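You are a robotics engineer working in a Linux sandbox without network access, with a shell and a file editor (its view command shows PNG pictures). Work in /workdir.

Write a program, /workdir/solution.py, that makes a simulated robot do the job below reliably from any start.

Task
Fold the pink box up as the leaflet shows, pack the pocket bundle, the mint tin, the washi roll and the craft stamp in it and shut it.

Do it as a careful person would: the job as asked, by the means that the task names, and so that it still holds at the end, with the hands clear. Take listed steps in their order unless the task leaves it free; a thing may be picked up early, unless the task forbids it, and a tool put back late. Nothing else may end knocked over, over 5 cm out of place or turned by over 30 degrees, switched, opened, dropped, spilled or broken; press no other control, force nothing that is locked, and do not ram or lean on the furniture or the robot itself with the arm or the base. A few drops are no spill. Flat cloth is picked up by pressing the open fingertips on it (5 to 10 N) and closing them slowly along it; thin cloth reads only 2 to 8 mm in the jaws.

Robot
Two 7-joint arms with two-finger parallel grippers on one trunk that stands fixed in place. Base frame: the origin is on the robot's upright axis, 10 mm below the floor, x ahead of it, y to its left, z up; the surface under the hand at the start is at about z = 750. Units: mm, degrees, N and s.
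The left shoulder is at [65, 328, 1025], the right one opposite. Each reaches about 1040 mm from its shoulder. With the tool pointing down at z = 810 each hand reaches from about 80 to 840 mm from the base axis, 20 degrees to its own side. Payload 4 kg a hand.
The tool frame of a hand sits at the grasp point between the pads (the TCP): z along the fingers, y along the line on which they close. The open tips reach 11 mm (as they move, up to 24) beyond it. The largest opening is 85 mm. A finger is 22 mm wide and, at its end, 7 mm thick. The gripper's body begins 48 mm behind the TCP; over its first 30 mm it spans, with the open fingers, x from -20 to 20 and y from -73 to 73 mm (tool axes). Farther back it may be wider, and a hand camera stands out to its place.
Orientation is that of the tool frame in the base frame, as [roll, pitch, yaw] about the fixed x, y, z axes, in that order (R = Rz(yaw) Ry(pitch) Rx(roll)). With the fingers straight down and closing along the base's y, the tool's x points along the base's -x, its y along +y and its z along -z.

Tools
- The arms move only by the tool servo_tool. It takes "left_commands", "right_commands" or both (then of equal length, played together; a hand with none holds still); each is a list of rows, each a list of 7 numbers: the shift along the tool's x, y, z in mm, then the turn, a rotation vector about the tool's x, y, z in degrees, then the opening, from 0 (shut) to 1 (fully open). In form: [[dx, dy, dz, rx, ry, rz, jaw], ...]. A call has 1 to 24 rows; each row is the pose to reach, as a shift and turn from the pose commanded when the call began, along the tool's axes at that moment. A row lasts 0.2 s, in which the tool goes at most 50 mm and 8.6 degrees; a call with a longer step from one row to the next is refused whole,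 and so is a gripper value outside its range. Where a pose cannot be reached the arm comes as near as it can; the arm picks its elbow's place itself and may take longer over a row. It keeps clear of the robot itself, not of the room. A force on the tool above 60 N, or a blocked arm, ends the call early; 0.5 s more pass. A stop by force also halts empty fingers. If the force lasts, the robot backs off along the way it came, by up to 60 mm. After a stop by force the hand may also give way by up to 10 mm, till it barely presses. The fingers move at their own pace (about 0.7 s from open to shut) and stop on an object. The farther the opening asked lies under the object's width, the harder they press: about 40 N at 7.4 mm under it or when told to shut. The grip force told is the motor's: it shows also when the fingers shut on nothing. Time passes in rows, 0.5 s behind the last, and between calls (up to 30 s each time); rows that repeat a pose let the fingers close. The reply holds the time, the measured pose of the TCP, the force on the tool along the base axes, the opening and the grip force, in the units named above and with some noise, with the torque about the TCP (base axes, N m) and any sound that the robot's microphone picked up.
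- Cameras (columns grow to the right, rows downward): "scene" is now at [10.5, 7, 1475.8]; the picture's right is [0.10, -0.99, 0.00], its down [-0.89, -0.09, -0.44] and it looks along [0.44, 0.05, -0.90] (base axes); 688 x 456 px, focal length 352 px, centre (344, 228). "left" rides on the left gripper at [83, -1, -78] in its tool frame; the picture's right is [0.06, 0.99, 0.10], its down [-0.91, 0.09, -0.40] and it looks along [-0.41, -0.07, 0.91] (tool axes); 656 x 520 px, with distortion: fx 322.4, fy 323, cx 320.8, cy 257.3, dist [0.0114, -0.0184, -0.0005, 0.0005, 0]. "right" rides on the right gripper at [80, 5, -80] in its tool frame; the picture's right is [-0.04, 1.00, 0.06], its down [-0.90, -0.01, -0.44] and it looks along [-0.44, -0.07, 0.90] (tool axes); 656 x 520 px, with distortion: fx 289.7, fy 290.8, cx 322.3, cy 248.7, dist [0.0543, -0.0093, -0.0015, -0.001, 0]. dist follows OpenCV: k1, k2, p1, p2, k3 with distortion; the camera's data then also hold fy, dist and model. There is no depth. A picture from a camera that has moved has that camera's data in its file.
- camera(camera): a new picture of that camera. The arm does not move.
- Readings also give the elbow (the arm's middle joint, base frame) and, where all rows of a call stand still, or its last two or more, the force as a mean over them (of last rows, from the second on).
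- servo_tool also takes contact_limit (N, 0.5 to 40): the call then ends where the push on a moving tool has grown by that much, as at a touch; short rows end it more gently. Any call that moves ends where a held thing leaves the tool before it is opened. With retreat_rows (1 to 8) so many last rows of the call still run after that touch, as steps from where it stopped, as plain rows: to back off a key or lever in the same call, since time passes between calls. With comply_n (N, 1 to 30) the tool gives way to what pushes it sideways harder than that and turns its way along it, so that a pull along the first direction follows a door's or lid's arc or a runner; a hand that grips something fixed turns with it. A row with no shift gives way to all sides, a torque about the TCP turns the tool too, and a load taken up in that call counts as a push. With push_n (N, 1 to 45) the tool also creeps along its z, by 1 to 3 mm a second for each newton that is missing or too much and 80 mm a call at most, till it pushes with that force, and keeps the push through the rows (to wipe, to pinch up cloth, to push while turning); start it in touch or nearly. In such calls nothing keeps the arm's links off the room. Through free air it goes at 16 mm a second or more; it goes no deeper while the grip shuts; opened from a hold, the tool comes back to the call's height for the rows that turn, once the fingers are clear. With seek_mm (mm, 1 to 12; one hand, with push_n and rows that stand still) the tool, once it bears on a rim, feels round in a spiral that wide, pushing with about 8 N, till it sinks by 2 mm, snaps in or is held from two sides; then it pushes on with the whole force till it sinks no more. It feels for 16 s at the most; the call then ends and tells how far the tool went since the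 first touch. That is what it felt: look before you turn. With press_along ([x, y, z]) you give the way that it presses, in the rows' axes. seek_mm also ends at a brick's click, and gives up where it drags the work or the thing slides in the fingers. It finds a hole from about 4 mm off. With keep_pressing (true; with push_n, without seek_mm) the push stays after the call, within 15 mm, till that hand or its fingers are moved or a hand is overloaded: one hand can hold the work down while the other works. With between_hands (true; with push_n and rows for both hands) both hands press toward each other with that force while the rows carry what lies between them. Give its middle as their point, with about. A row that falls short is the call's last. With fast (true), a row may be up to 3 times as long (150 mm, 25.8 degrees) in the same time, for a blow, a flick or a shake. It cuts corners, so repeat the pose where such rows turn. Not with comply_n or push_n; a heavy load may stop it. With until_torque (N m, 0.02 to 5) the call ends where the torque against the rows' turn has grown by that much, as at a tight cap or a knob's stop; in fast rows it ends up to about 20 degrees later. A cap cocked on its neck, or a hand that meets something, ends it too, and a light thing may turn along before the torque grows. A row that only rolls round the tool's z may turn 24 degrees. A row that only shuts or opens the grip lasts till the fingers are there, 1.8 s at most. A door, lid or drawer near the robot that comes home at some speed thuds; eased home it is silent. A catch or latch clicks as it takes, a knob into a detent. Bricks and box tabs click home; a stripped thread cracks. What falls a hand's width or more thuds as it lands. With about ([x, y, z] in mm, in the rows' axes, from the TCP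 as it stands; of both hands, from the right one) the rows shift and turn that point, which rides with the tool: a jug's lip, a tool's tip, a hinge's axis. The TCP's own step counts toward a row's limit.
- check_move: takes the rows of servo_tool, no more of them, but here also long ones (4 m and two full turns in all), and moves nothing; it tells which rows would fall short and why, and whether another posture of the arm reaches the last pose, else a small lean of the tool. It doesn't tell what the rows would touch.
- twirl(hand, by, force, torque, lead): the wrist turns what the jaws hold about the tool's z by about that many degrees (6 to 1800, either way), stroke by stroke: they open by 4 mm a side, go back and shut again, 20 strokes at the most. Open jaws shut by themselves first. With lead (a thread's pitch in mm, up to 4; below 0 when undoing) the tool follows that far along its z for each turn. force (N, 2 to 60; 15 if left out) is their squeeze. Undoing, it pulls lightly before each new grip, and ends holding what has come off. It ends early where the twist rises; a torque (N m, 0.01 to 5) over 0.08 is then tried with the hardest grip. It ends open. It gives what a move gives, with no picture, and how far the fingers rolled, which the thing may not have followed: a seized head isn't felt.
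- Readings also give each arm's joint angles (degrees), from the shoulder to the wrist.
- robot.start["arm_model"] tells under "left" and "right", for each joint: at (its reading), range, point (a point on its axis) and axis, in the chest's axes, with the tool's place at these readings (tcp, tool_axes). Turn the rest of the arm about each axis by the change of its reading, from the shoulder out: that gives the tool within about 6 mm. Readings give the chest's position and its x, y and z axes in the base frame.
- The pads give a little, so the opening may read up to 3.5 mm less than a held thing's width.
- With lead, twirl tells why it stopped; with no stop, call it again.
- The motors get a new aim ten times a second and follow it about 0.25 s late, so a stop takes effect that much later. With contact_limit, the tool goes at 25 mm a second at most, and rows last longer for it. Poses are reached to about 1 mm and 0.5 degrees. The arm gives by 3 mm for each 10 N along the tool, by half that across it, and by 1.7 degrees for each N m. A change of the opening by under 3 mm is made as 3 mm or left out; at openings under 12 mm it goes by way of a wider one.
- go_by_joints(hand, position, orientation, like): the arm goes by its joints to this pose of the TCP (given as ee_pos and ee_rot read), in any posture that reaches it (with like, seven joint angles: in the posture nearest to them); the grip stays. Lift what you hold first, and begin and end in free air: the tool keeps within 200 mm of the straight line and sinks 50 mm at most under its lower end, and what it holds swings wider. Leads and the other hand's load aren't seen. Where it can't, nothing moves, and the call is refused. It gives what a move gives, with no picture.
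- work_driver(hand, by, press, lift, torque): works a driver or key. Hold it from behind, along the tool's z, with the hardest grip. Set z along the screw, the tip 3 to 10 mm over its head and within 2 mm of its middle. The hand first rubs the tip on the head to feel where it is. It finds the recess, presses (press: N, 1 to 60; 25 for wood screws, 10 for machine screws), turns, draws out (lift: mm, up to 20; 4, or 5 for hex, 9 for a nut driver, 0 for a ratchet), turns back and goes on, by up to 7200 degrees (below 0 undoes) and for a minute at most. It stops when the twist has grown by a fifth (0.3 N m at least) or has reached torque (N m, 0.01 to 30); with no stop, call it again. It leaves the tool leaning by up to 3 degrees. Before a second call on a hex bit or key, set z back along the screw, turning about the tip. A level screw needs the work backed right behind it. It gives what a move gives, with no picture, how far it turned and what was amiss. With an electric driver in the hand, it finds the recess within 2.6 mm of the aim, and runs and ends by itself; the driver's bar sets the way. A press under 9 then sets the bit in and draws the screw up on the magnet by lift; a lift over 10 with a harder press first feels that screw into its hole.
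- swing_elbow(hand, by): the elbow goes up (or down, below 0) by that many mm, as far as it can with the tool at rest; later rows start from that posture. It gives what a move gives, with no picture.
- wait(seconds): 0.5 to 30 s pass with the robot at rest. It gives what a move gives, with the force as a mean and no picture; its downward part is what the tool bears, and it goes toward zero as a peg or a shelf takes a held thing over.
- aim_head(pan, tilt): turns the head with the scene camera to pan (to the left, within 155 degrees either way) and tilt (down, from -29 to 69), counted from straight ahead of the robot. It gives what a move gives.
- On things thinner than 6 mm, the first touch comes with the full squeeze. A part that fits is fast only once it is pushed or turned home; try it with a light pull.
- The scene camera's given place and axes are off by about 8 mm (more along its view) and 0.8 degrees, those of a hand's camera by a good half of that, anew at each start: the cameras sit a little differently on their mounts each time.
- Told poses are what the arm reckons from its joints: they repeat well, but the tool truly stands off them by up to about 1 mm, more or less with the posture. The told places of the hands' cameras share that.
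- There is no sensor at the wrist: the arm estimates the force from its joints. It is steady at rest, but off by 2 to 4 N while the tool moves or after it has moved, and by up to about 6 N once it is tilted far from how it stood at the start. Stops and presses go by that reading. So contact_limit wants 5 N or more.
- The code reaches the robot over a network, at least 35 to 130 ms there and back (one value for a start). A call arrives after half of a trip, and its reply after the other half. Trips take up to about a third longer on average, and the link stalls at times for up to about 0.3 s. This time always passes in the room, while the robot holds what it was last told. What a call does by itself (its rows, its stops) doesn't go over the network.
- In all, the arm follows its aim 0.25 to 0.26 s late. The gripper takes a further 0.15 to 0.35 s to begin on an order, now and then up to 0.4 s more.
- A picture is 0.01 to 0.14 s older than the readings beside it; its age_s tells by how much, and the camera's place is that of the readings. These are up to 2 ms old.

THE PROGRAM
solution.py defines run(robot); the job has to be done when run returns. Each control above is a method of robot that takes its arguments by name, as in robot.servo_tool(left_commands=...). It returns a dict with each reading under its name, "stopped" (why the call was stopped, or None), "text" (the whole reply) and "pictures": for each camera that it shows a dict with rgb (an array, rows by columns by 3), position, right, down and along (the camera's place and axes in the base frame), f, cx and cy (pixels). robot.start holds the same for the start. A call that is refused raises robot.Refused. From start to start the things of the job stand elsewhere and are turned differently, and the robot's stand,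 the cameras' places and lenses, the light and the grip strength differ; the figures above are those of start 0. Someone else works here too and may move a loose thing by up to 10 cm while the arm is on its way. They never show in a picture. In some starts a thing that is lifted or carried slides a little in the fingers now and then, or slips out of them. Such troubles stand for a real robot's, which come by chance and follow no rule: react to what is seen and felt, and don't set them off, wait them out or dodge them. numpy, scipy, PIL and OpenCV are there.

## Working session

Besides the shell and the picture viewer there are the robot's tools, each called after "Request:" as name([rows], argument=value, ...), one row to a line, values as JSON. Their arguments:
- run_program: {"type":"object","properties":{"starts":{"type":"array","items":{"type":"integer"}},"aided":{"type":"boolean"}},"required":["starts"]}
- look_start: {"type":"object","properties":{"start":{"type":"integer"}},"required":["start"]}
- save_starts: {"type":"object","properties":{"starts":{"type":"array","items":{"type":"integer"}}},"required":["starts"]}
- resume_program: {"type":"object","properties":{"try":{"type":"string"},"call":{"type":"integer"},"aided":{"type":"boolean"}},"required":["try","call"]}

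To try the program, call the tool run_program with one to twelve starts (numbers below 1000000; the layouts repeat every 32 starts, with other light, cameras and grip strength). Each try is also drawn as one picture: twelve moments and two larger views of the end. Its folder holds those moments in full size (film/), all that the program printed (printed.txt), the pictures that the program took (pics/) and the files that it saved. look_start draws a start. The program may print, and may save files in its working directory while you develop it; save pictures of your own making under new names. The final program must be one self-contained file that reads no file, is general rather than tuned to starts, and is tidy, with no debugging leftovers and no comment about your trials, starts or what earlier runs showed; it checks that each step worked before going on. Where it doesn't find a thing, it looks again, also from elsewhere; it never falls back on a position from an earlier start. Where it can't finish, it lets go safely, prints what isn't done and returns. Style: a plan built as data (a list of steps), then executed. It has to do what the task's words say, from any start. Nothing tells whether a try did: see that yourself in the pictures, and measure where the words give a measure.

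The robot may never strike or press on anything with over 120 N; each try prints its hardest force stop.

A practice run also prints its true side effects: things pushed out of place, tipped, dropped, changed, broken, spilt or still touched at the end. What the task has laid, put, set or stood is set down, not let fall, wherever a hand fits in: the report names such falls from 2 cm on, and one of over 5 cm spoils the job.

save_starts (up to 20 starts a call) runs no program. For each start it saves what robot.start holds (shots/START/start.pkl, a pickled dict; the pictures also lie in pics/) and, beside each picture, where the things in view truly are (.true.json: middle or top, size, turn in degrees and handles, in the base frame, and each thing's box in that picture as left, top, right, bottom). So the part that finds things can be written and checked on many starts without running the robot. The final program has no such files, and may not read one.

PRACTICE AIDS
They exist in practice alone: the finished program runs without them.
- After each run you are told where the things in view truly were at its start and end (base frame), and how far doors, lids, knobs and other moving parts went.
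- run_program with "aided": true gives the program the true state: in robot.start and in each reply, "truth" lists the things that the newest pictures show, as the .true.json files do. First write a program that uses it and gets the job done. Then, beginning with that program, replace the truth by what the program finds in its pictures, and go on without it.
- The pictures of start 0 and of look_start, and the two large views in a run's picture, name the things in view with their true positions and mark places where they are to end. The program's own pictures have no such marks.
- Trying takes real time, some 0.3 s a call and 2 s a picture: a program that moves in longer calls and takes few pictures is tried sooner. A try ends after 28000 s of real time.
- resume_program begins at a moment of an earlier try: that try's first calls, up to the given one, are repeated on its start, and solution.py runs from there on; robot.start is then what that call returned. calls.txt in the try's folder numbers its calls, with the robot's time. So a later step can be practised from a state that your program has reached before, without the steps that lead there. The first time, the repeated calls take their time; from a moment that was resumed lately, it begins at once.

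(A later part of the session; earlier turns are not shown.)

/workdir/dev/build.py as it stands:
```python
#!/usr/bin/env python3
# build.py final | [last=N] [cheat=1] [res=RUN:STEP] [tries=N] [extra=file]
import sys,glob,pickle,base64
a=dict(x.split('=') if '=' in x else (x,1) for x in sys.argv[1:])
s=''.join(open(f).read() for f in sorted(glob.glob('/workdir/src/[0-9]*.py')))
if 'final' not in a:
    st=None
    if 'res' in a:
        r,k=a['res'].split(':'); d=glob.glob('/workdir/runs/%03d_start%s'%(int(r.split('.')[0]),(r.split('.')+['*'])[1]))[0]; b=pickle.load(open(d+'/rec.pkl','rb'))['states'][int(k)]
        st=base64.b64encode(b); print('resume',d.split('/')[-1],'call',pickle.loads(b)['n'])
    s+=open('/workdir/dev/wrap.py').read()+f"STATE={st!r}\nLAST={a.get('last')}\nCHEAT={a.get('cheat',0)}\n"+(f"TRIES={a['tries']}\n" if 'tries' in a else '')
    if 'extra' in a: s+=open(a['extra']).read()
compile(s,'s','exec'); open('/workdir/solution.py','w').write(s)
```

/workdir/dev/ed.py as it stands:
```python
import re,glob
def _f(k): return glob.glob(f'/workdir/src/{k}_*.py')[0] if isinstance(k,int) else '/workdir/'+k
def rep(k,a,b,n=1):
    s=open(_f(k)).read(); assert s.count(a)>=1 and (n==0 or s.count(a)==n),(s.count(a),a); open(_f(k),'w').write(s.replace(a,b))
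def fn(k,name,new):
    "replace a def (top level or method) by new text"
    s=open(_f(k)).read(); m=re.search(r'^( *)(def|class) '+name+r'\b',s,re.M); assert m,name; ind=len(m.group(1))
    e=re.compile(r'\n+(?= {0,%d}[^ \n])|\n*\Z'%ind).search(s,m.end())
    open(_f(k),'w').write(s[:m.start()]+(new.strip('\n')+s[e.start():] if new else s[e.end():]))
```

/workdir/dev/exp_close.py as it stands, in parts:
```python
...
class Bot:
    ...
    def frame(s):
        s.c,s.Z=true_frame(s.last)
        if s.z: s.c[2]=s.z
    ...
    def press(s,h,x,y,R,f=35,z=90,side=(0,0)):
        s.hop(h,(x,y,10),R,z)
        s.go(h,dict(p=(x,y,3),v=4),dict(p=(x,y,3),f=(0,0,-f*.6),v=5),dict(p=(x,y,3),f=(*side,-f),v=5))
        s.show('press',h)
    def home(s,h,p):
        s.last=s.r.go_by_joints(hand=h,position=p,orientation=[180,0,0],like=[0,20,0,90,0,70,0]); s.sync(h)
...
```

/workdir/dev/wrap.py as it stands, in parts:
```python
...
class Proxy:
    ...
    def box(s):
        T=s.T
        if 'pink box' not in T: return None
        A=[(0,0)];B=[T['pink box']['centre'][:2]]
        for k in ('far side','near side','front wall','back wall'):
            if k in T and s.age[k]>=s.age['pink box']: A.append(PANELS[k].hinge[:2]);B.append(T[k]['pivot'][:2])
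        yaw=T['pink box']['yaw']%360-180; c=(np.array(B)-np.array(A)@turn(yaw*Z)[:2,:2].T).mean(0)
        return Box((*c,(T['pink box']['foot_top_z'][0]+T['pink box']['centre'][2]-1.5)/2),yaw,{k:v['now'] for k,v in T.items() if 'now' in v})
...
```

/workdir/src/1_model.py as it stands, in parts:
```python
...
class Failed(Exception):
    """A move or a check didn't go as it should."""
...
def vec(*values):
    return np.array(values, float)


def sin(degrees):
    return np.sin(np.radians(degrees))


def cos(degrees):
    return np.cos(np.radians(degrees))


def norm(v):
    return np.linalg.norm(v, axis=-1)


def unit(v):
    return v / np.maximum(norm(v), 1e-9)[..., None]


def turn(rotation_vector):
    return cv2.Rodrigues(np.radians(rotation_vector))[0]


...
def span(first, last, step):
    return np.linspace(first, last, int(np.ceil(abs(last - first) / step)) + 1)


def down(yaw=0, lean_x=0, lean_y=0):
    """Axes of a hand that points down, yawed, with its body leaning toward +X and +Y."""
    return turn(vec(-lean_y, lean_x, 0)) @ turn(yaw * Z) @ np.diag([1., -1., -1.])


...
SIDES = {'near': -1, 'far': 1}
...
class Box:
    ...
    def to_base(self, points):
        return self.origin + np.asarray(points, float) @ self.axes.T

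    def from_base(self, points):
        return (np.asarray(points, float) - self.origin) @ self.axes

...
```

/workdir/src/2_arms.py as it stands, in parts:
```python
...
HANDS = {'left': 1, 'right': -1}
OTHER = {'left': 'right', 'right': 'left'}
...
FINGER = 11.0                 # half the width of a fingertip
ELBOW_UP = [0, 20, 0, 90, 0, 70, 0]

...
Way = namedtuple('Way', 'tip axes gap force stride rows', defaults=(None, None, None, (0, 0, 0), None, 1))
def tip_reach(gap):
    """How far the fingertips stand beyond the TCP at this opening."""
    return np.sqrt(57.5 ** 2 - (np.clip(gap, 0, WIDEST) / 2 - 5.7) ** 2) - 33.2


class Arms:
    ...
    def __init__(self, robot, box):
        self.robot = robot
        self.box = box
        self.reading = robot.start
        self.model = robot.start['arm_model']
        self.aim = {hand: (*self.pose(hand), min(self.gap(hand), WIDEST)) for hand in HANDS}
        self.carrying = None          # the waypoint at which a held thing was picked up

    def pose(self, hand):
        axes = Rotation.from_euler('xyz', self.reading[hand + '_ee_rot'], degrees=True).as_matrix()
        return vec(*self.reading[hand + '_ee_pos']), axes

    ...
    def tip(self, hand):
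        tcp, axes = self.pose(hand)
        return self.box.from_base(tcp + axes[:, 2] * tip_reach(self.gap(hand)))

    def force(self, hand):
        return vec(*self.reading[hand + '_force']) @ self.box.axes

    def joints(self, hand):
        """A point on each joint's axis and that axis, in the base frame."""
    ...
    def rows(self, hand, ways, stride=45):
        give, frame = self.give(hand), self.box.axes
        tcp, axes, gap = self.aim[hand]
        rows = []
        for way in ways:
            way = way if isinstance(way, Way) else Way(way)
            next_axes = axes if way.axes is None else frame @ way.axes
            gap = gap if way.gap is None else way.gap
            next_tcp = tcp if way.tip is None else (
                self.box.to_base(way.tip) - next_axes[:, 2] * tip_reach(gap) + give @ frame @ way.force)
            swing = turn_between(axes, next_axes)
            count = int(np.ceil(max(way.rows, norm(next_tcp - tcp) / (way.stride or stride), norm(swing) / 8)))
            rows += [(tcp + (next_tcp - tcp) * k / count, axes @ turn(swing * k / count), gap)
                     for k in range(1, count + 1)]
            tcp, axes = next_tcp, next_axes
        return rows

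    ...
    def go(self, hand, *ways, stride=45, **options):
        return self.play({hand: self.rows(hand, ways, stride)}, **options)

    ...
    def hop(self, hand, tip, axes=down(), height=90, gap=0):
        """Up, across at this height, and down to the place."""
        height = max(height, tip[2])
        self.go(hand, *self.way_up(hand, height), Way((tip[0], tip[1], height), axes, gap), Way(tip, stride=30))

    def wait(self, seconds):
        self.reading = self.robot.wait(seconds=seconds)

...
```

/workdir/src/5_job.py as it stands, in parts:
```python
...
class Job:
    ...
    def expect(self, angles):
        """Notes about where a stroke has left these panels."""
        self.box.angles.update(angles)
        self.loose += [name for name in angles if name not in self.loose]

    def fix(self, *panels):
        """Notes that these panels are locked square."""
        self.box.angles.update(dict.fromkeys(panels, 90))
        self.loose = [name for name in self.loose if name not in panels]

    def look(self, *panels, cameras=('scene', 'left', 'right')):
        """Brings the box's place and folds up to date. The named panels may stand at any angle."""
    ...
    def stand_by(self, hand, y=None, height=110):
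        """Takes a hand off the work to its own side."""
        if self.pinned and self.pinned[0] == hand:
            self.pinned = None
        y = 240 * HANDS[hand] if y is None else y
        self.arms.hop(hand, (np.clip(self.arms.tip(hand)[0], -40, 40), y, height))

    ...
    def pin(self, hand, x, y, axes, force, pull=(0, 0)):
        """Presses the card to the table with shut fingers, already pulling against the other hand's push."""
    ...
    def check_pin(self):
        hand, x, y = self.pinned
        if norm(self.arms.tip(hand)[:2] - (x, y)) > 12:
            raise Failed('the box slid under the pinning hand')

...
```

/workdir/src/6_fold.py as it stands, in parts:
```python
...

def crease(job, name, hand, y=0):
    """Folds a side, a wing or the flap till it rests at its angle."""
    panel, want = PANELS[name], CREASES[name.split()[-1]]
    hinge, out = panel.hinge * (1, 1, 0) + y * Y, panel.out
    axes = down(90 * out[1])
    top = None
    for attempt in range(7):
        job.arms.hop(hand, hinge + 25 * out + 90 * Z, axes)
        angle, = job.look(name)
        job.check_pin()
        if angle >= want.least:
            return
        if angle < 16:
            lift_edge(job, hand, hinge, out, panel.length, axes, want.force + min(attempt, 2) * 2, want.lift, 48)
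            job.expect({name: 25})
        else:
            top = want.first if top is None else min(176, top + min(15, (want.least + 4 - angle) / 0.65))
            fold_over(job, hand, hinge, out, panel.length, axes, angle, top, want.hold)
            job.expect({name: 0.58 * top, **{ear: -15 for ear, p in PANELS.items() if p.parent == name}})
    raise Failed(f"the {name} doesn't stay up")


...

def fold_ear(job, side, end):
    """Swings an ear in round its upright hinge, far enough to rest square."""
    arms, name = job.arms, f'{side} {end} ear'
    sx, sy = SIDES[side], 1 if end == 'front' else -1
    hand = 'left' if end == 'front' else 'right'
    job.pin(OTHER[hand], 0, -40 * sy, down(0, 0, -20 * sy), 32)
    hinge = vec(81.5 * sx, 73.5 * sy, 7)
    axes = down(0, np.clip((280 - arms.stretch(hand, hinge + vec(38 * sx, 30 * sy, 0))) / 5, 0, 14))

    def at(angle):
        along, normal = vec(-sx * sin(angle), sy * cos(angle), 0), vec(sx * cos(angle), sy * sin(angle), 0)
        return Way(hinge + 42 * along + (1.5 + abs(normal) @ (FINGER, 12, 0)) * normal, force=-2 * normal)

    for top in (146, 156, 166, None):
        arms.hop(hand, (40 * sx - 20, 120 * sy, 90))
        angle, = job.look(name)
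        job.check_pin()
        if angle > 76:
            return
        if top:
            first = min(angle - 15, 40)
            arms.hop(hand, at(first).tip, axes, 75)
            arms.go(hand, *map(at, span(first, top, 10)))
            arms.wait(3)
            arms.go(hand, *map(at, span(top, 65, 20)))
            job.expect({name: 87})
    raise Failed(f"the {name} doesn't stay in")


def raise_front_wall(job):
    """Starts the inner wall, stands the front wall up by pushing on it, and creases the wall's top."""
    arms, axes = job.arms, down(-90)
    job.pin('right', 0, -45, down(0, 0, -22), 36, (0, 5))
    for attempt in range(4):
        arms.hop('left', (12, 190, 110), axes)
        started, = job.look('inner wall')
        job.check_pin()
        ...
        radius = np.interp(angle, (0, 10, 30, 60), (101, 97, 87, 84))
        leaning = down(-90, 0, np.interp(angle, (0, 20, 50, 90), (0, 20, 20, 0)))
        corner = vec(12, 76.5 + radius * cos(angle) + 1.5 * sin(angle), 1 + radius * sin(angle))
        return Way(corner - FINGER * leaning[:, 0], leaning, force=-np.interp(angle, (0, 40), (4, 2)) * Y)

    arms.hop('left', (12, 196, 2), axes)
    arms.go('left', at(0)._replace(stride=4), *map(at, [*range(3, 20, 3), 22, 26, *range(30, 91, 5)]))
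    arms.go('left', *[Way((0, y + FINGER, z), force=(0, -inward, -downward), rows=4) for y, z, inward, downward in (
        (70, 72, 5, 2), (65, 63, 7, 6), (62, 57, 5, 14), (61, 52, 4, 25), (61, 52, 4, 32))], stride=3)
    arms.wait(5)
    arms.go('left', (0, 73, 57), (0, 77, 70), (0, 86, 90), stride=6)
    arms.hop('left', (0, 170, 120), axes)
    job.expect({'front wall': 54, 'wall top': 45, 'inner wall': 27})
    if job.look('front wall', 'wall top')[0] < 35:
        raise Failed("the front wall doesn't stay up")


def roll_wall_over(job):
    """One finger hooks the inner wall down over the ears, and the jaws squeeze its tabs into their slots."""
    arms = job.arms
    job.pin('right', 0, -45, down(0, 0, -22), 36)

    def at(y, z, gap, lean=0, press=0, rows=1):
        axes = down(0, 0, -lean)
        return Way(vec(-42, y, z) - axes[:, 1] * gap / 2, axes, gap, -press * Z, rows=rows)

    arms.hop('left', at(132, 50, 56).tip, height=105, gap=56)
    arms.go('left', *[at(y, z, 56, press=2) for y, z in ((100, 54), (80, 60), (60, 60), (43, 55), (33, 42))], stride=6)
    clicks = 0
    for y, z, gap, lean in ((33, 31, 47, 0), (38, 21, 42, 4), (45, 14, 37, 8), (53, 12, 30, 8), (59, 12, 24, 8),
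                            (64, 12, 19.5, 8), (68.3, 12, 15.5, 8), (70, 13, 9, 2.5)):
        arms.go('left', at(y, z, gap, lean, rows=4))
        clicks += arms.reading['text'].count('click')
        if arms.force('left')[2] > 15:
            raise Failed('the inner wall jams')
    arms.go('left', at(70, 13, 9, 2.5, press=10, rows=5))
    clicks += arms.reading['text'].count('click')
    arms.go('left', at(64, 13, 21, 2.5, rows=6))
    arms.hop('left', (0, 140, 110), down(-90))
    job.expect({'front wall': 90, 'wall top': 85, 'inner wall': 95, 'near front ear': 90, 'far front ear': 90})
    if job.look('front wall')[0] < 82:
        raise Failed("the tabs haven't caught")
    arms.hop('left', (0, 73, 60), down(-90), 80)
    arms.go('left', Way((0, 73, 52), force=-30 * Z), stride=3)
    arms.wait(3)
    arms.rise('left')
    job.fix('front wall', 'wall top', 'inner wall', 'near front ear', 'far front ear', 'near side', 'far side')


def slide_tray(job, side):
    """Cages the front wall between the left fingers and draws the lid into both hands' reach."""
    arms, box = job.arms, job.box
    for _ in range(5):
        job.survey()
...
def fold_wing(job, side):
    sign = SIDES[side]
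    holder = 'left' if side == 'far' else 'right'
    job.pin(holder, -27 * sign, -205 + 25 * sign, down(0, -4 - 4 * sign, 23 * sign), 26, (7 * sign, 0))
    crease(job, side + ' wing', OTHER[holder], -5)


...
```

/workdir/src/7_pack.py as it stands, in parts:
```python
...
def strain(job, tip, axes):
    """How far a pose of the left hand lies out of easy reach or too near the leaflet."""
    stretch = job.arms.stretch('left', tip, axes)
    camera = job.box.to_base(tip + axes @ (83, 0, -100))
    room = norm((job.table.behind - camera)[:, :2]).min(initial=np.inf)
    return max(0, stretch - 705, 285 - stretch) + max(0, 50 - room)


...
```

```bash
cd /workdir && cat > /tmp/e.py <<'EOF'
exec(open('/workdir/dev/ed.py').read())
fn(2,'stretch','''
    def stretch(self, hand, tip, axes):
        """The way from the shoulder to the wrist, in the box frame, with the hand at this pose."""
        return tip - HAND_LENGTH * axes[:, 2] - self.box.from_base(self.joints(hand)[0][1])

    def within_reach(self, hand, tip, axes):
        """These axes, leant about the fingertips where the arm would be stretched or folded too far."""
        for _ in range(3):
            arm = self.stretch(hand, tip, axes)
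            excess = norm(arm) - np.clip(norm(arm), 260, 722)
            axes = turn(np.degrees(np.cross(axes[:, 2], unit(arm)) * excess / HAND_LENGTH)) @ axes
        return axes
''')
rep(2,"ELBOW_UP =","HAND_LENGTH = 310.0           # from the wrist to the shut fingertips\nELBOW_UP =")
rep(2,'''            next_axes = axes if way.axes is None else frame @ way.axes
            gap = gap if way.gap is None else way.gap
            next_tcp = tcp if way.tip is None else (
                self.box.to_base(way.tip) - next_axes[:, 2] * tip_reach(gap) + give @ frame @ way.force)
''','''            next_tcp, next_axes = tcp, axes if way.axes is None else frame @ way.axes
            gap = gap if way.gap is None else way.gap
            if way.tip is not None:
                next_axes = frame @ self.within_reach(hand, way.tip, frame.T @ next_axes)
                next_tcp = self.box.to_base(way.tip) - next_axes[:, 2] * tip_reach(gap) + give @ frame @ way.force
''')
rep(2,'''        self.carrying = None ''','''        self.shoulders = {hand: self.joints(hand)[0][1] for hand in HANDS}
        self.carrying = None ''')
rep(2,"self.box.from_base(self.joints(hand)[0][1])","self.box.from_base(self.shoulders[hand])")
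rep(7,"stretch = job.arms.stretch('left', tip, axes)","stretch = norm(job.arms.stretch('left', tip, axes))")
fn(6,'fold_ear','''
def fold_ear(job, side, end):
    """Swings an ear in round its upright hinge, far enough to rest square.

    The hand leans away from the hinge, so that it pushes low on the ear and leaves the side standing.
    """
    arms, name = job.arms, f'{side} {end} ear'
    sx, sy = SIDES[side], 1 if end == 'front' else -1
    hand = 'left' if end == 'front' else 'right'
    job.pin(OTHER[hand], 0, -40 * sy, down(0, 0, -20 * sy), 32)

    def along(angle):
        return vec(-sx * sin(angle), sy * cos(angle), 0)

    def at(angle, force=3.0):
        radius = np.interp(angle, (-35, 0, 45, 90, 125, 146), (68, 56, 42, 37, 42, 50))
        outside = along(angle - 90)
        nose = vec(81.5 * sx, 73.5 * sy, 8) + radius * along(angle) + (1.5 + FINGER * abs(cos(angle - 35))) * outside
        return Way(nose + 8 * along(35), force=-force * outside)

    axes = down(35 * sx * sy, *(31 * along(35) + 4 * along(-55))[:2])
    for top in (146, 156, 166, None):
        arms.hop(hand, (40 * sx - 20, 120 * sy, 90))
        angle, = job.look(name)
        job.check_pin()
        if angle > 76:
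            return
        if top:
            first = min(angle - 22, 35)
            arms.hop(hand, at(first).tip, axes, 75)
            arms.go(hand, *map(at, span(first, top, 10)))
            arms.wait(3)
            arms.go(hand, *[at(angle, 0) for angle in span(top, 65, 20)])
            job.expect({name: 87})
    raise Failed(f"the {name} doesn't stay in")
''')
rep(6,'''(61, 52, 4, 25), (61, 52, 4, 32))], stride=3)
    arms.wait(5)
    arms.go('left', (0, 73, 57),''','''(61, 52, 6, 25), (61, 52, 15, 32))], stride=3)
    arms.wait(5)
    arms.go('left', (0, 73, 57),''')
rep(6,'''    arms.hop('left', at(132, 50, 56).tip, height=105, gap=56)
    arms.go('left', *[at(y, z, 56, press=2) for y, z in ((100, 54), (80, 60), (60, 60), (43, 55), (33, 42))], stride=6)
    clicks = 0
''','''    def outer_finger_at(y, z, gap, lean):
        return at(y - gap * cos(lean), z + gap * sin(lean), gap, -lean, rows=2)

    first = outer_finger_at(124, 30, 80, 50)
    arms.hop('left', first.tip, first.axes, 125, first.gap)
    arms.go('left', *[outer_finger_at(*pose) for pose in (
        (100, 36, 80, 50), (78, 43, 80, 50), (78, 43, 70, 50), (78, 43, 60, 50), (78, 43, 49, 50),
        (78, 43, 49, 35), (79, 43, 49, 18), (82, 42, 49, 0))], stride=6)
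''')
rep(6,'''        clicks += arms.reading['text'].count('click')
        if arms''','''        if arms''')
rep(6,'''    arms.go('left', at(70, 13, 9, 2.5, press=10, rows=5))
    clicks += arms.reading['text'].count('click')
    arms.go('left', at(64, 13, 21, 2.5, rows=6))
    arms.hop('left', (0, 140, 110), down(-90))
''','''    arms.go('left', at(71.5, 13, 5, 2.5, rows=5), at(71.5, 11, 5, 2.5, press=26, rows=6))
    arms.go('left', at(71.5, 13, 5, 2.5, rows=2), at(44, 18, 60, rows=6))
    arms.hop('left', (0, 140, 110), down(-90))
''')
rep(6,"def crease(job, name, hand, y=0):","def crease(job, name, hand, y=0, lean=0):")
rep(6,"axes = down(90 * out[1])","axes = down(90 * out[1], 0, lean)")
rep(6,"crease(job, side + ' wing', OTHER[holder], -5)","crease(job, side + ' wing', OTHER[holder], -5, 10 if side == 'near' else 0)")
EOF
python3 /tmp/e.py && dev/build.py res=55.1:11 tries=1 cheat=1
```

```text
resume 055_start1 call 174
```

Request:
resume_program(try="055_start1", call=174, aided=true)

```text
start 1: the program ran to its end; ended at 395 s after 48 calls; force stops 0; side effects: none; picture: runs/057_start1/film.png
truly, at the start (base frame, mm): pink box middle [500.0, -233.0, 733.0], turned 175.0 degrees; pocket bundle middle [634.0, 112.0, 740.0], turned 150.0 degrees; pink box inside top [500.0, -235.0, 734.0], turned 175.0 degrees; mint tin middle [549.0, 152.0, 742.0], turned -10.0 degrees; washi roll middle [578.0, 209.0, 741.0], turned 1.0 degrees; craft stamp middle [660.0, 173.0, 741.0], turned 116.0 degrees; pink box right side middle [394.0, -224.0, 733.0], turned to -0.0 degrees (shut 90.0, open 0.0); pink box front wall middle [509.0, -133.0, 733.0], turned to -0.0 degrees (shut 90.0, open 0.0); pink box back wall middle [491.0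, -334.0, 733.0], turned to -0.0 degrees (shut 90.0, open 0.0); pink box left side middle [606.0, -243.0, 733.0], turned to -0.0 degrees (shut 90.0, open 0.0); pink box wall top middle [512.0, -105.0, 733.0], turned to -0.0 degrees (shut 90.0, open 0.0); pink box right front ear middle [404.0, -122.0, 733.0], turned to -0.0 degrees (shut 90.0, open 0.0); pink box right back ear middle [386.0, -324.0, 733.0], turned to 0.0 degrees (shut 90.0, open 0.0); pink box left front ear middle [615.0, -141.0, 733.0], turned to -0.0 degrees (shut 90.0, open 0.0); pink box left back ear middle [597.0, -343.0, 733.0], turned to 0.0 degrees (shut 90.0, open 0.0); pink box inner wall middle [514.0, -77.0, 733.0], turned to 0.0 degrees (shut 90.0, open 0.0)
truly, at the end (base frame, mm): pink box middle [505.0, -110.0, 733.0], turned -177.0 degrees; pocket bundle middle [634.0, 112.0, 740.0], turned 150.0 degrees; pink box inside top [505.0, -112.0, 734.0], turned -177.0 degrees; mint tin middle [549.0, 152.0, 742.0], turned -10.0 degrees; washi roll middle [578.0, 209.0, 741.0], turned 1.0 degrees; craft stamp middle [660.0, 173.0, 741.0], turned 116.0 degrees; pink box inner wall middle [501.0, -26.0, 789.0], turned to 70.6 degrees (shut 90.0, open 0.0); pink box wall top middle [500.0, -4.0, 776.0], turned to 32.4 degrees (shut 90.0, open 0.0); pink box right back ear middle [453.0, -190.0, 759.0], turned to 82.2 degrees (shut 90.0, open 0.0); pink box left back ear middle [565.0, -183.0, 760.0], turned to 86.1 degrees (shut 90.0, open 0.0); pink box front wall middle [501.0, -19.0, 753.0], turned to 52.9 degrees (shut 90.0, open 0.0); pink box left front ear middle [556.0, -31.0, 760.0], turned to 83.9 degrees (shut 90.0, open 0.0); pink box right front ear middle [448.0, -37.0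, 759.0], turned to 84.4 degrees (shut 90.0, open 0.0); pink box back wall middle [510.0, -211.0, 733.0], turned to 0.2 degrees (shut 90.0, open 0.0); pink box right side middle [422.0, -114.0, 758.0], turned to 86.0 degrees (shut 90.0, open 0.0); pink box left side middle [589.0, -106.0, 757.0], turned to 85.3 degrees (shut 90.0, open 0.0)
truly, parts that move: pink box right side turns from 90 (shut) to 0 (open) degrees: -0 at the start, -0 to 87.9 on the way, 86 at the end; pink box front wall turns from 90 (shut) to 0 (open) degrees: -0 at the start, -0 to 92.8 on the way, 52.9 at the end; pink box back wall turns from 90 (shut) to 0 (open) degrees: -0 at the start, -0 to 0.4 on the way, 0.2 at the end; pink box left side turns from 90 (shut) to 0 (open) degrees: -0 at the start, -0 to 87.9 on the way, 85.3 at the end; pink box wall top turns from 90 (shut) to 0 (open) degrees: -0 at the start, -0 to 60.1 on the way, 32.4 at the end; pink box right front ear turns from 90 (shut) to 0 (open) degrees: -0 at the start, -0 to 108.7 on the way, 84.4 at the end; pink box right back ear turns from 90 (shut) to 0 (open) degrees: 0 at the start, 0 to 82.2 on the way, 82.2 at the end; pink box left front ear turns from 90 (shut) to 0 (open) degrees: -0 at the start, -0 to 108 on the way, 83.9 at the end
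```

```bash
cd /workdir; dev/L -f 57; dev/L 57 11 12 | tail -32
```

```text
--- 057_start1
11:   CHEAT wall top
12: roll it over till its tabs catch: the tabs haven't caught
12: NOT DONE: roll it over till its tabs catch; draw the lid into reach; fold the near wing up; make room behind the lid; fold the far wing up; fold t
    .191 l[11.6,189.2,110.0] F[-1,-1,-1] 
  look #194 t=331 [507,-110,731]2.6 s0.98 e[0.7,0.2,-0.1,-0.4] inner wall=23/23 far front ear=90/82
    .195 l[11.8,195.5,1.3] F[0,-1,1] 
    .196 l[11.7,87.0,85.8] F[0,2,1] nfe=85 wt=9 fw=71 iw=41 ffe=85 
    .197 l[-1.5,64.6,57.4] F[-1,3,34] nfe=106 wt=32 fw=93 iw=56 ffe=104 
    .198 l[-1.6,64.0,57.0] F[-1,8,38] wt=37 iw=50 
    .199 nfe=109 fs=83 wt=51 iw=37 ffe=108 
    .200 l[-0.2,85.2,89.8] F[-1,-0,-2] nfe=84 wt=28 fw=61 ffe=84 
    .201 l[-0.5,169.5,119.4] F[-2,-2,-1] nfe=82 wt=26 fw=53 iw=35 
  look #204 t=356 [507,-111,731]2.5 s0.98 e[0.8,-0.4,-0.1,-0.5] front wall=52/53 wall top=34/26 inner wall=28/35
  CHEAT wall top
done: raise the front wall
== 12 roll_wall_over #204 t=356 [507,-111,731]2.5 s0.92 e[0.8,-0.4,-0.1,-0.5] inner wall=28/35
    .205 l[-41.8,97.5,60.1] F[-3,-2,2] g80.9 
    .206 l[-41.8,54.4,45.0] F[0,-2,5] g49.5 nfe=94 wt=36 fw=91 iw=69 ffe=94 
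    .207 l[-41.9,54.3,36.3] F[-3,1,10] g48.8 wt=33 iw=83 
    .208 l[-41.3,57.6,27.8] F[-4,3,9] g42.9 nfe=92 ns=84 iw=96 ffe=92 
    .209 l[-40.6,61.8,23.8] F[-4,3,10] g38.9 fs=85 wt=38 iw=102 
    .210 l[-40.3,65.4,19.9] F[-1,1,10] g32.3 wt=42 iw=107 
    .211 l[-40.6,69.3,16.6] F[-1,0,6] g25.7 ns=87 fs=87 wt=48 iw=112 
    .212 l[-40.6,71.9,15.3] F[-1,2,3] g20.8 nfe=90 iw=118 ffe=90 
    .213 l[-40.5,74.0,14.8] F[-2,-1,4] g16.8 wt=52 iw=121 
    .214 l[-40.8,73.5,13.3] F[2,-0,3] g11.2 wt=56 
    .215 l[-41.9,73.9,3.8] F[4,-1,17] g9.2 wt=60 
    .216 l[-41.8,72.5,16.9] F[-1,-3,-0] g60.4 wt=44 fw=87 iw=99 
    .217 l[-0.2,139.0,109.3] F[-3,-1,-0] nfe=84 wt=32 fw=53 iw=71 ffe=84 
  look #220 t=391 [508,-109,731]2.4 s0.83 e[1.9,1.1,-0.1,-0.6] front wall=51/53 wall top=83/32 inner wall=95/71
roll it over till its tabs catch: the tabs haven't caught
    .221 l[-1.8,135.9,129.4] F[-1,-1,-0] 
    .222 r[-5.4,-45.7,128.9] F[-1,-0,0] box[-2.9,-1.4,0.6]
NOT DONE: roll it over till its tabs catch; draw the lid into reach; fold the near wing up; make room behind the lid; fold the far wing up; fold the flap up; raise the ba
== end #222 t=395 [508,-109,731]2.4 s0.83 e[2.9,1.5,-0.1,-0.6] floor=0/0 front wall=51/53 wall top=83/32 inner wall=95/71 back wall=0/0 lid=0/-0 flap=0/0 near side=86/86 
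```

```bash
cd /workdir && cat > /tmp/e.py <<'EOF'
exec(open('/workdir/dev/ed.py').read())
rep(6,"(61, 52, 6, 25), (61, 52, 15, 32))]","(68, 54, 0, 22), (68.5, 52, 0, 30))]")
rep(6,'''(100, 36, 80, 50), (78, 43, 80, 50), (78, 43, 70, 50), (78, 43, 60, 50), (78, 43, 49, 50),
        (78, 43, 49, 35), (79, 43, 49, 18), (82, 42, 49, 0))]''','''(100, 36, 80, 50), (80, 43, 80, 50), (80, 43, 70, 50), (80, 43, 60, 50), (80, 43, 50, 50),
        (81, 43, 50, 35), (82, 43, 50, 18), (83, 42, 50, 0))]''')
EOF
python3 /tmp/e.py && dev/build.py res=55.1:11 tries=1 cheat=1
```

```text
resume 055_start1 call 174
```

Request:
resume_program(try="055_start1", call=174, aided=true)

```text
start 1: the program ran to its end; ended at 380 s after 38 calls; force stops 0; side effects: none; picture: runs/058_start1/film.png
truly, at the start (base frame, mm): pink box middle [500.0, -233.0, 733.0], turned 175.0 degrees; pocket bundle middle [634.0, 112.0, 740.0], turned 150.0 degrees; pink box inside top [500.0, -235.0, 734.0], turned 175.0 degrees; mint tin middle [549.0, 152.0, 742.0], turned -10.0 degrees; washi roll middle [578.0, 209.0, 741.0], turned 1.0 degrees; craft stamp middle [660.0, 173.0, 741.0], turned 116.0 degrees; pink box right side middle [394.0, -224.0, 733.0], turned to -0.0 degrees (shut 90.0, open 0.0); pink box front wall middle [509.0, -133.0, 733.0], turned to -0.0 degrees (shut 90.0, open 0.0); pink box back wall middle [491.0, -334.0, 733.0], turned to -0.0 degrees (shut 90.0, open 0.0); pink box left side middle [606.0, -243.0, 733.0], turned to -0.0 degrees (shut 90.0, open 0.0); pink box wall top middle [512.0, -105.0, 733.0], turned to -0.0 degrees (shut 90.0, open 0.0); pink box right front ear middle [404.0, -122.0, 733.0], turned to -0.0 degrees (shut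 90.0, open 0.0); pink box right back ear middle [386.0, -324.0, 733.0], turned to 0.0 degrees (shut 90.0, open 0.0); pink box left front ear middle [615.0, -141.0, 733.0], turned to -0.0 degrees (shut 90.0, open 0.0); pink box left back ear middle [597.0, -343.0, 733.0], turned to 0.0 degrees (shut 90.0, open 0.0); pink box inner wall middle [514.0, -77.0, 733.0], turned to 0.0 degrees (shut 90.0, open 0.0)
truly, at the end (base frame, mm): pink box middle [505.0, -111.0, 733.0], turned -177.0 degrees; pocket bundle middle [634.0, 112.0, 740.0], turned 150.0 degrees; pink box inside top [505.0, -112.0, 734.0], turned -177.0 degrees; mint tin middle [549.0, 152.0, 742.0], turned -10.0 degrees; washi roll middle [578.0, 209.0, 741.0], turned 1.0 degrees; craft stamp middle [660.0, 173.0, 741.0], turned 116.0 degrees; pink box inner wall middle [501.0, -13.0, 797.0], turned to 62.7 degrees (shut 90.0, open 0.0); pink box right front ear middle [447.0, -37.0, 760.0], turned to 82.9 degrees (shut 90.0, open 0.0); pink box wall top middle [500.0, -2.0, 774.0], turned to 8.7 degrees (shut 90.0, open 0.0); pink box right back ear middle [452.0, -190.0, 760.0], turned to 82.2 degrees (shut 90.0, open 0.0); pink box front wall middle [501.0, -19.0, 752.0], turned to 51.4 degrees (shut 90.0, open 0.0); pink box left back ear middle [565.0, -183.0, 760.0], turned to 86.1 degrees (shut 90.0, open 0.0); pink box right side middle [422.0, -115.0, 757.0], turned to 84.4 degrees (shut 90.0, open 0.0); pink box left front ear middle [557.0, -31.0, 760.0], turned to 82.9 degrees (shut 90.0, open 0.0); pink box back wall middle [510.0, -212.0, 733.0], turned to 0.0 degrees (shut 90.0, open 0.0); pink box left side middle [589.0, -107.0, 757.0], turned to 84.4 degrees (shut 90.0, open 0.0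)
truly, parts that move: pink box right side turns from 90 (shut) to 0 (open) degrees: -0 at the start, -0 to 84.4 on the way, 84.4 at the end; pink box front wall turns from 90 (shut) to 0 (open) degrees: -0 at the start, -0.1 to 90.7 on the way, 51.4 at the end; pink box back wall turns from 90 (shut) to 0 (open) degrees: -0 at the start, -0 to 0.1 on the way, 0 at the end; pink box left side turns from 90 (shut) to 0 (open) degrees: -0 at the start, -0 to 84.4 on the way, 84.4 at the end; pink box wall top turns from 90 (shut) to 0 (open) degrees: -0 at the start, -0 to 23.2 on the way, 8.7 at the end; pink box right front ear turns from 90 (shut) to 0 (open) degrees: -0 at the start, -0 to 91.8 on the way, 82.9 at the end; pink box right back ear turns from 90 (shut) to 0 (open) degrees: 0 at the start, 0 to 82.2 on the way, 82.2 at the end; pink box left front ear turns from 90 (shut) to 0 (open) degrees: -0 at the start, -0 to 91.8 on the way, 82.9 at the end
```

```bash
cd /workdir; ls runs | tail -2; dev/L -f 58; dev/L 58 11 12 | tail -28
```

```text
057_start1
058_start1
--- 058_start1
11:   CHEAT wall top
12: roll it over till its tabs catch: the inner wall jams
12: NOT DONE: roll it over till its tabs catch; draw the lid into reach; fold the near wing up; make room behind the lid; fold the far wing up; fold t
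    .187 l[12.4,190.4,0.4] F[0,2,3] 
    .188 l[12.6,189.9,0.5] F[-2,18,5] 
    .189 l[12.6,165.5,42.7] F[-0,12,11] wt=7 iw=54 box[-0.6,-1.0,0.3]
    .190 l[11.5,195.3,40.8] F[-0,-1,-1] wt=0 iw=24 
    .191 l[11.2,189.4,109.6] F[-0,-0,-2] 
  look #194 t=331 [507,-111,731]2.6 s0.98 e[0.6,0.5,-0.1,-0.4] inner wall=24/24 far front ear=90/82
    .195 l[11.8,194.7,1.5] F[-1,-1,1] 
    .196 l[11.5,86.9,86.8] F[-1,2,2] nfe=85 wt=9 fw=71 iw=42 ffe=85 
    .197 l[-1.7,77.2,57.7] F[-6,2,31] nfe=88 wt=15 fw=80 iw=86 ffe=87 
    .198 l[-1.6,77.4,57.6] F[-6,3,40] 
    .199 wt=17 
    .200 l[-0.6,84.8,89.8] F[-1,-1,-2] nfe=82 wt=6 fw=46 iw=49 ffe=82 
    .201 l[-0.5,169.7,118.8] F[-2,-2,0] 
  look #204 t=356 [507,-111,731]2.6 s0.97 e[0.4,-1.1,-0.1,-0.4] front wall=42/46 wall top=23/6 inner wall=38/49 far front ear=91/82
  CHEAT wall top
done: raise the front wall
== 12 roll_wall_over #204 t=356 [507,-111,731]2.6 s0.91 e[0.4,-1.1,-0.1,-0.4] inner wall=38/49 far front ear=91/82
    .205 l[-41.3,97.9,60.5] F[-3,-4,1] g80.9 
    .206 l[-41.2,55.2,46.0] F[-2,-0,3] g50.5 nfe=92 wt=13 fw=91 iw=91 ffe=92 
    .207 l[-41.3,54.5,38.2] F[-2,3,9] g49.2 iw=100 
    .208 l[-41.0,57.5,31.1] F[-4,2,12] g44.6 fs=83 wt=18 iw=108 
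    .209 l[-40.9,61.1,28.0] F[-6,4,17] g39.6 ns=84 wt=23 iw=111 
roll it over till its tabs catch: the inner wall jams
    .210 l[-40.4,61.3,30.1] F[2,0,1] g50.8 nfe=89 wt=12 fw=83 iw=98 ffe=89 
    .211 l[-40.3,61.2,128.1] F[-1,-2,0] g49.5 nfe=83 wt=9 fw=52 iw=63 ffe=83 
    .212 r[-4.6,-43.3,129.1] F[-1,0,-0] 
NOT DONE: roll it over till its tabs catch; draw the lid into reach; fold the near wing up; make room behind the lid; fold the far wing up; fold the flap up; raise the ba
== end #212 t=380 [507,-111,731]2.6 s0.91 e[1.6,-0.7,-0.1,-0.4] floor=0/0 front wall=42/51 wall top=6/9 inner wall=38/63 back wall=0/0 lid=0/-0 flap=0/0 near side=82/84 n
```

```bash
cd /workdir && cat > /tmp/e.py <<'EOF'
exec(open('/workdir/dev/ed.py').read())
rep(2,'''    def wait(self''','''    def press(self, hand, force, seconds):
        """Bears a force on what is under the fingertips, and follows as that gives way."""
        for _ in range(seconds):
            self.go(hand, Way(self.tip(hand), force=force, rows=3))

    def wait(self''')
rep(6,'''(68, 54, 0, 22), (68.5, 52, 0, 30))], stride=3)
    arms.wait(5)
''','''(61, 52, 4, 25))], stride=3)
    arms.press('left', (0, -16, -44), 5)
''')
fn(6,'roll_wall_over','''
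def roll_wall_over(job):
    """The left jaws roll the inner wall down over the ears and hold it, and the right hand presses its tabs home."""
    arms = job.arms
    job.pin('right', 0, -45, down(0, 0, -22), 36)

    def inner_finger_at(y, z, gap, lean, rows=4):
        axes = down(0, 0, lean)
        return Way(vec(42, y, z) - axes[:, 1] * gap / 2, axes, gap, rows=rows)

    def outer_finger_at(y, z, gap, lean):
        return inner_finger_at(y - gap * cos(lean), z + gap * sin(lean), gap, lean, 2)

    first = outer_finger_at(124, 30, 80, 50)
    arms.hop('left', first.tip, first.axes, 125, first.gap)
    arms.go('left', *[outer_finger_at(*pose) for pose in (
        (100, 36, 80, 50), (80, 43, 80, 50), (80, 43, 70, 50), (80, 43, 60, 50), (80, 43, 50, 50),
        (81, 43, 50, 35), (82, 43, 50, 18), (83, 42, 50, 0))], stride=6)
    for pose in ((33, 31, 47, 0), (38, 22, 42, -4), (45, 16, 37, -8), (53, 13, 30, -8), (59, 13, 24, -8),
                 (64, 13, 19.5, -8), (68.3, 13, 15.5, -8), (70, 13, 9, -2.5)):
        arms.go('left', inner_finger_at(*pose))
        if arms.force('left')[2] > 25:
            raise Failed('the inner wall jams')
    job.pinned = None
    arms.hop('right', (-52, 73, 64), down(-90, -15, -8))
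    arms.go('right', Way((-52, 73, 54), force=-20 * Z), stride=3)
    arms.press('right', -44 * Z, 4)
    arms.go('left', inner_finger_at(60, 15, 28, 0))
    job.stand_by('right', -130)
    arms.go('left', inner_finger_at(44, 18, 60, 0))
    arms.hop('left', (0, 140, 110), down(-90))
    job.expect({'front wall': 90, 'wall top': 85, 'inner wall': 95, 'near front ear': 90, 'far front ear': 90})
    if job.look('front wall')[0] < 82:
        raise Failed("the tabs haven't caught")
    job.fix('front wall', 'wall top', 'inner wall', 'near front ear', 'far front ear', 'near side', 'far side')
''')
EOF
python3 /tmp/e.py && dev/build.py res=55.1:11 tries=1 cheat=1
```

```text
resume 055_start1 call 174
```

Request:
resume_program(try="055_start1", call=174, aided=true)

```text
start 1: the program ran to its end; ended at 744 s after 240 calls; force stops 0; side effects: none; picture: runs/059_start1/film.png
truly, at the start (base frame, mm): pink box middle [500.0, -233.0, 733.0], turned 175.0 degrees; pocket bundle middle [634.0, 112.0, 740.0], turned 150.0 degrees; pink box inside top [500.0, -235.0, 734.0], turned 175.0 degrees; mint tin middle [549.0, 152.0, 742.0], turned -10.0 degrees; washi roll middle [578.0, 209.0, 741.0], turned 1.0 degrees; craft stamp middle [660.0, 173.0, 741.0], turned 116.0 degrees; pink box right side middle [394.0, -224.0, 733.0], turned to -0.0 degrees (shut 90.0, open 0.0); pink box front wall middle [509.0, -133.0, 733.0], turned to -0.0 degrees (shut 90.0, open 0.0); pink box back wall middle [491.0, -334.0, 733.0], turned to -0.0 degrees (shut 90.0, open 0.0); pink box left side middle [606.0, -243.0, 733.0], turned to -0.0 degrees (shut 90.0, open 0.0); pink box wall top middle [512.0, -105.0, 733.0], turned to -0.0 degrees (shut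 90.0, open 0.0); pink box right front ear middle [404.0, -122.0, 733.0], turned to -0.0 degrees (shut 90.0, open 0.0); pink box right back ear middle [386.0, -324.0, 733.0], turned to 0.0 degrees (shut 90.0, open 0.0); pink box left front ear middle [615.0, -141.0, 733.0], turned to -0.0 degrees (shut 90.0, open 0.0); pink box left back ear middle [597.0, -343.0, 733.0], turned to 0.0 degrees (shut 90.0, open 0.0); pink box inner wall middle [514.0, -77.0, 733.0], turned to 0.0 degrees (shut 90.0, open 0.0)
truly, at the end (base frame, mm): pink box middle [515.0, -52.0, 733.0], turned 180.0 degrees; pocket bundle middle [546.0, -35.0, 743.0], turned 180.0 degrees; pink box inside top [515.0, -54.0, 734.0], turned 180.0 degrees; mint tin middle [483.0, -37.0, 745.0], turned -9.0 degrees; washi roll middle [578.0, 209.0, 741.0], turned 1.0 degrees; craft stamp middle [658.0, 175.0, 741.0], turned 122.0 degrees; pink box left front ear middle [568.0, 21.0, 758.0], turned to 89.6 degrees (shut 90.0, open 0.0); pink box left side middle [597.0, -52.0, 758.0], turned to 89.7 degrees (shut 90.0, open 0.0); pink box wall top middle [515.0, 21.0, 782.0], turned to 91.1 degrees (shut 90.0, open 0.0); pink box front wall middle [515.0, 25.0, 758.0], turned to 89.4 degrees (shut 90.0, open 0.0); pink box inner wall middle [515.0, 18.0, 758.0], turned to 88.1 degrees (shut 90.0, open 0.0); pink box left back ear middle [570.0, -127.0, 758.0], turned to 86.3 degrees (shut 90.0, open 0.0); pink box right front ear middle [463.0, 21.0, 758.0], turned to 89.6 degrees (shut 90.0, open 0.0); pink box left lid wing middle [590.0, -206.0, 832.0], turned to 96.8 degrees (shut 90.0, open 0.0); pink box lid flap middle [515.0, -258.0, 883.0], turned to 76.3 degrees (shut 90.0, open 0.0); leaflet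 middle [838.0, -196.0, 864.0], turned -80.0 degrees
truly, parts that move: pink box right side turns from 90 (shut) to 0 (open) degrees: -0 at the start, -0 to 89.7 on the way, 89.3 at the end; pink box front wall turns from 90 (shut) to 0 (open) degrees: -0 at the start, -0 to 92.4 on the way, 89.4 at the end; pink box back wall turns from 90 (shut) to 0 (open) degrees: -0 at the start, -0.1 to 90.5 on the way, 43.3 at the end; pink box left side turns from 90 (shut) to 0 (open) degrees: -0 at the start, -0 to 89.7 on the way, 89.7 at the end; pink box wall top turns from 90 (shut) to 0 (open) degrees: -0 at the start, -0 to 94.2 on the way, 91.1 at the end; pink box right front ear turns from 90 (shut) to 0 (open) degrees: -0 at the start, -0 to 106.2 on the way, 89.6 at the end; pink box right back ear turns from 90 (shut) to 0 (open) degrees: 0 at the start, 0 to 86.5 on the way, 85.7 at the end; pink box left front ear turns from 90 (shut) to 0 (open) degrees: -0 at the start, -0 to 104.6 on the way, 89.6 at the end
```

```bash
cd /workdir; ls runs | tail -1; dev/L -f 59; dev/L 59 11 12 | tail -42
```

```text
059_start1
--- 059_start1
11:   CHEAT wall top
12:   #214 NOTE stopped in row 4 (left hand): the held thing left the tool; 
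21: pack the mint tin: the mint tin isn't seen
21: NOT DONE: pack the mint tin; pack the washi roll; pack the craft stamp; shut the lid
    .190 l[12.1,195.4,40.8] F[-1,-1,-0] wt=0 fw=-0 iw=23 
    .191 l[11.7,189.4,109.9] F[-0,-1,-2] 
  look #194 t=331 [507,-110,731]2.6 s0.98 e[0.3,0.3,-0.1,-0.4] inner wall=23/23 far front ear=90/82
    .195 l[11.8,194.8,1.6] F[-0,-1,0] 
    .196 l[11.7,86.6,86.4] F[-1,3,2] nfe=86 wt=8 fw=73 iw=39 ffe=85 
    .197 l[-1.8,65.4,57.6] F[-4,0,32] nfe=101 wt=29 fw=92 iw=60 ffe=100 
    .198 l[-1.8,64.4,57.0] F[1,15,43] nfe=104 wt=36 iw=52 
    .199 l[-1.8,63.9,56.7] F[0,15,44] wt=40 iw=48 ffe=103 
    .200 l[-1.6,63.8,56.4] F[0,15,45] fs=82 wt=43 iw=45 
    .201 l[-1.6,63.6,56.2] F[0,15,45] wt=46 iw=42 
    .202 l[-1.6,63.4,55.9] F[1,14,44] nfe=106 wt=49 iw=40 
    .203 l[-0.2,84.8,90.3] F[-1,-0,1] nfe=84 wt=27 fw=61 ffe=84 
    .204 l[-0.7,169.0,118.9] F[-3,-2,-2] nfe=82 wt=24 fw=53 iw=35 
  look #207 t=356 [507,-111,731]2.7 s0.98 e[0.2,-0.7,-0.1,-0.3] front wall=51/53 wall top=35/24 inner wall=26/35
  CHEAT wall top
done: raise the front wall
== 12 roll_wall_over #207 t=356 [507,-111,731]2.7 s0.94 e[0.2,-0.7,-0.1,-0.3] inner wall=26/35
    .208 l[41.6,97.5,60.3] F[-2,-1,3] g80.9 
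    .209 l[41.9,55.6,45.1] F[-1,1,5] g50.2 nfe=94 wt=36 fw=91 iw=69 ffe=94 
    .210 l[42.1,54.5,36.7] F[-4,2,8] g48.8 wt=34 iw=82 
    .211 l[42.9,57.1,26.4] F[1,-1,3] g46.5 nfe=92 ns=84 fs=84 iw=95 ffe=92 
    .212 l[43.0,62.2,22.3] F[-2,1,5] g39.3 iw=106 
    .213 l[43.1,66.5,19.4] F[-1,1,8] g31.4 ns=86 fs=86 wt=41 iw=110 
  #214 NOTE stopped in row 4 (left hand): the held thing left the tool; 
    .214 l[42.5,70.2,14.9] F[0,-1,-2] g24.8 iw=120 
    .215 l[42.6,70.7,15.0] F[-1,-1,2] g24.8 r[-2.2,-44.9,3.1] F[-5,-9,44] nfe=90 
    .216 l[42.7,72.4,15.6] F[-1,-6,0] g20.8 wt=45 iw=122 
    .217 l[42.5,74.7,15.2] F[0,-4,2] g17.2 wt=52 
    .218 l[42.5,74.4,13.7] F[-4,1,1] g10.9 wt=57 
    .219 r[-52.1,74.0,62.0] F[0,-0,0] wt=59 iw=120 
  #220 NOTE heard: click, click
    .220 r[-52.1,72.0,52.9] F[-1,-4,24] ns=89 fs=89 wt=81 iw=100 
    .221 r[-52.0,71.5,51.1] F[-0,-3,48] wt=94 iw=87 
    .222 r[-52.0,71.6,51.0] F[-2,-2,51] 
    .223 r[-51.9,71.6,51.0] F[-2,-2,52] 
    .224 r[-51.9,71.6,51.0] F[-2,-2,53] 
    .225 l[42.5,73.9,15.8] F[-3,-0,-1] g27.7 ffe=90 
    .226 r[-39.2,-129.3,108.8] F[-1,1,0] 
    .227 l[43.1,74.0,18.8] F[-2,1,0] g60.4 
    .228 l[0.4,140.5,110.6] F[1,-1,0] 
  look #231 t=408 [508,-110,731]2.5 s1.00 e[1.1,0.4,-0.1,-0.5] front wall=89/89 wall top=80/93 inner wall=95/86
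done: roll it over till its tabs catch
```

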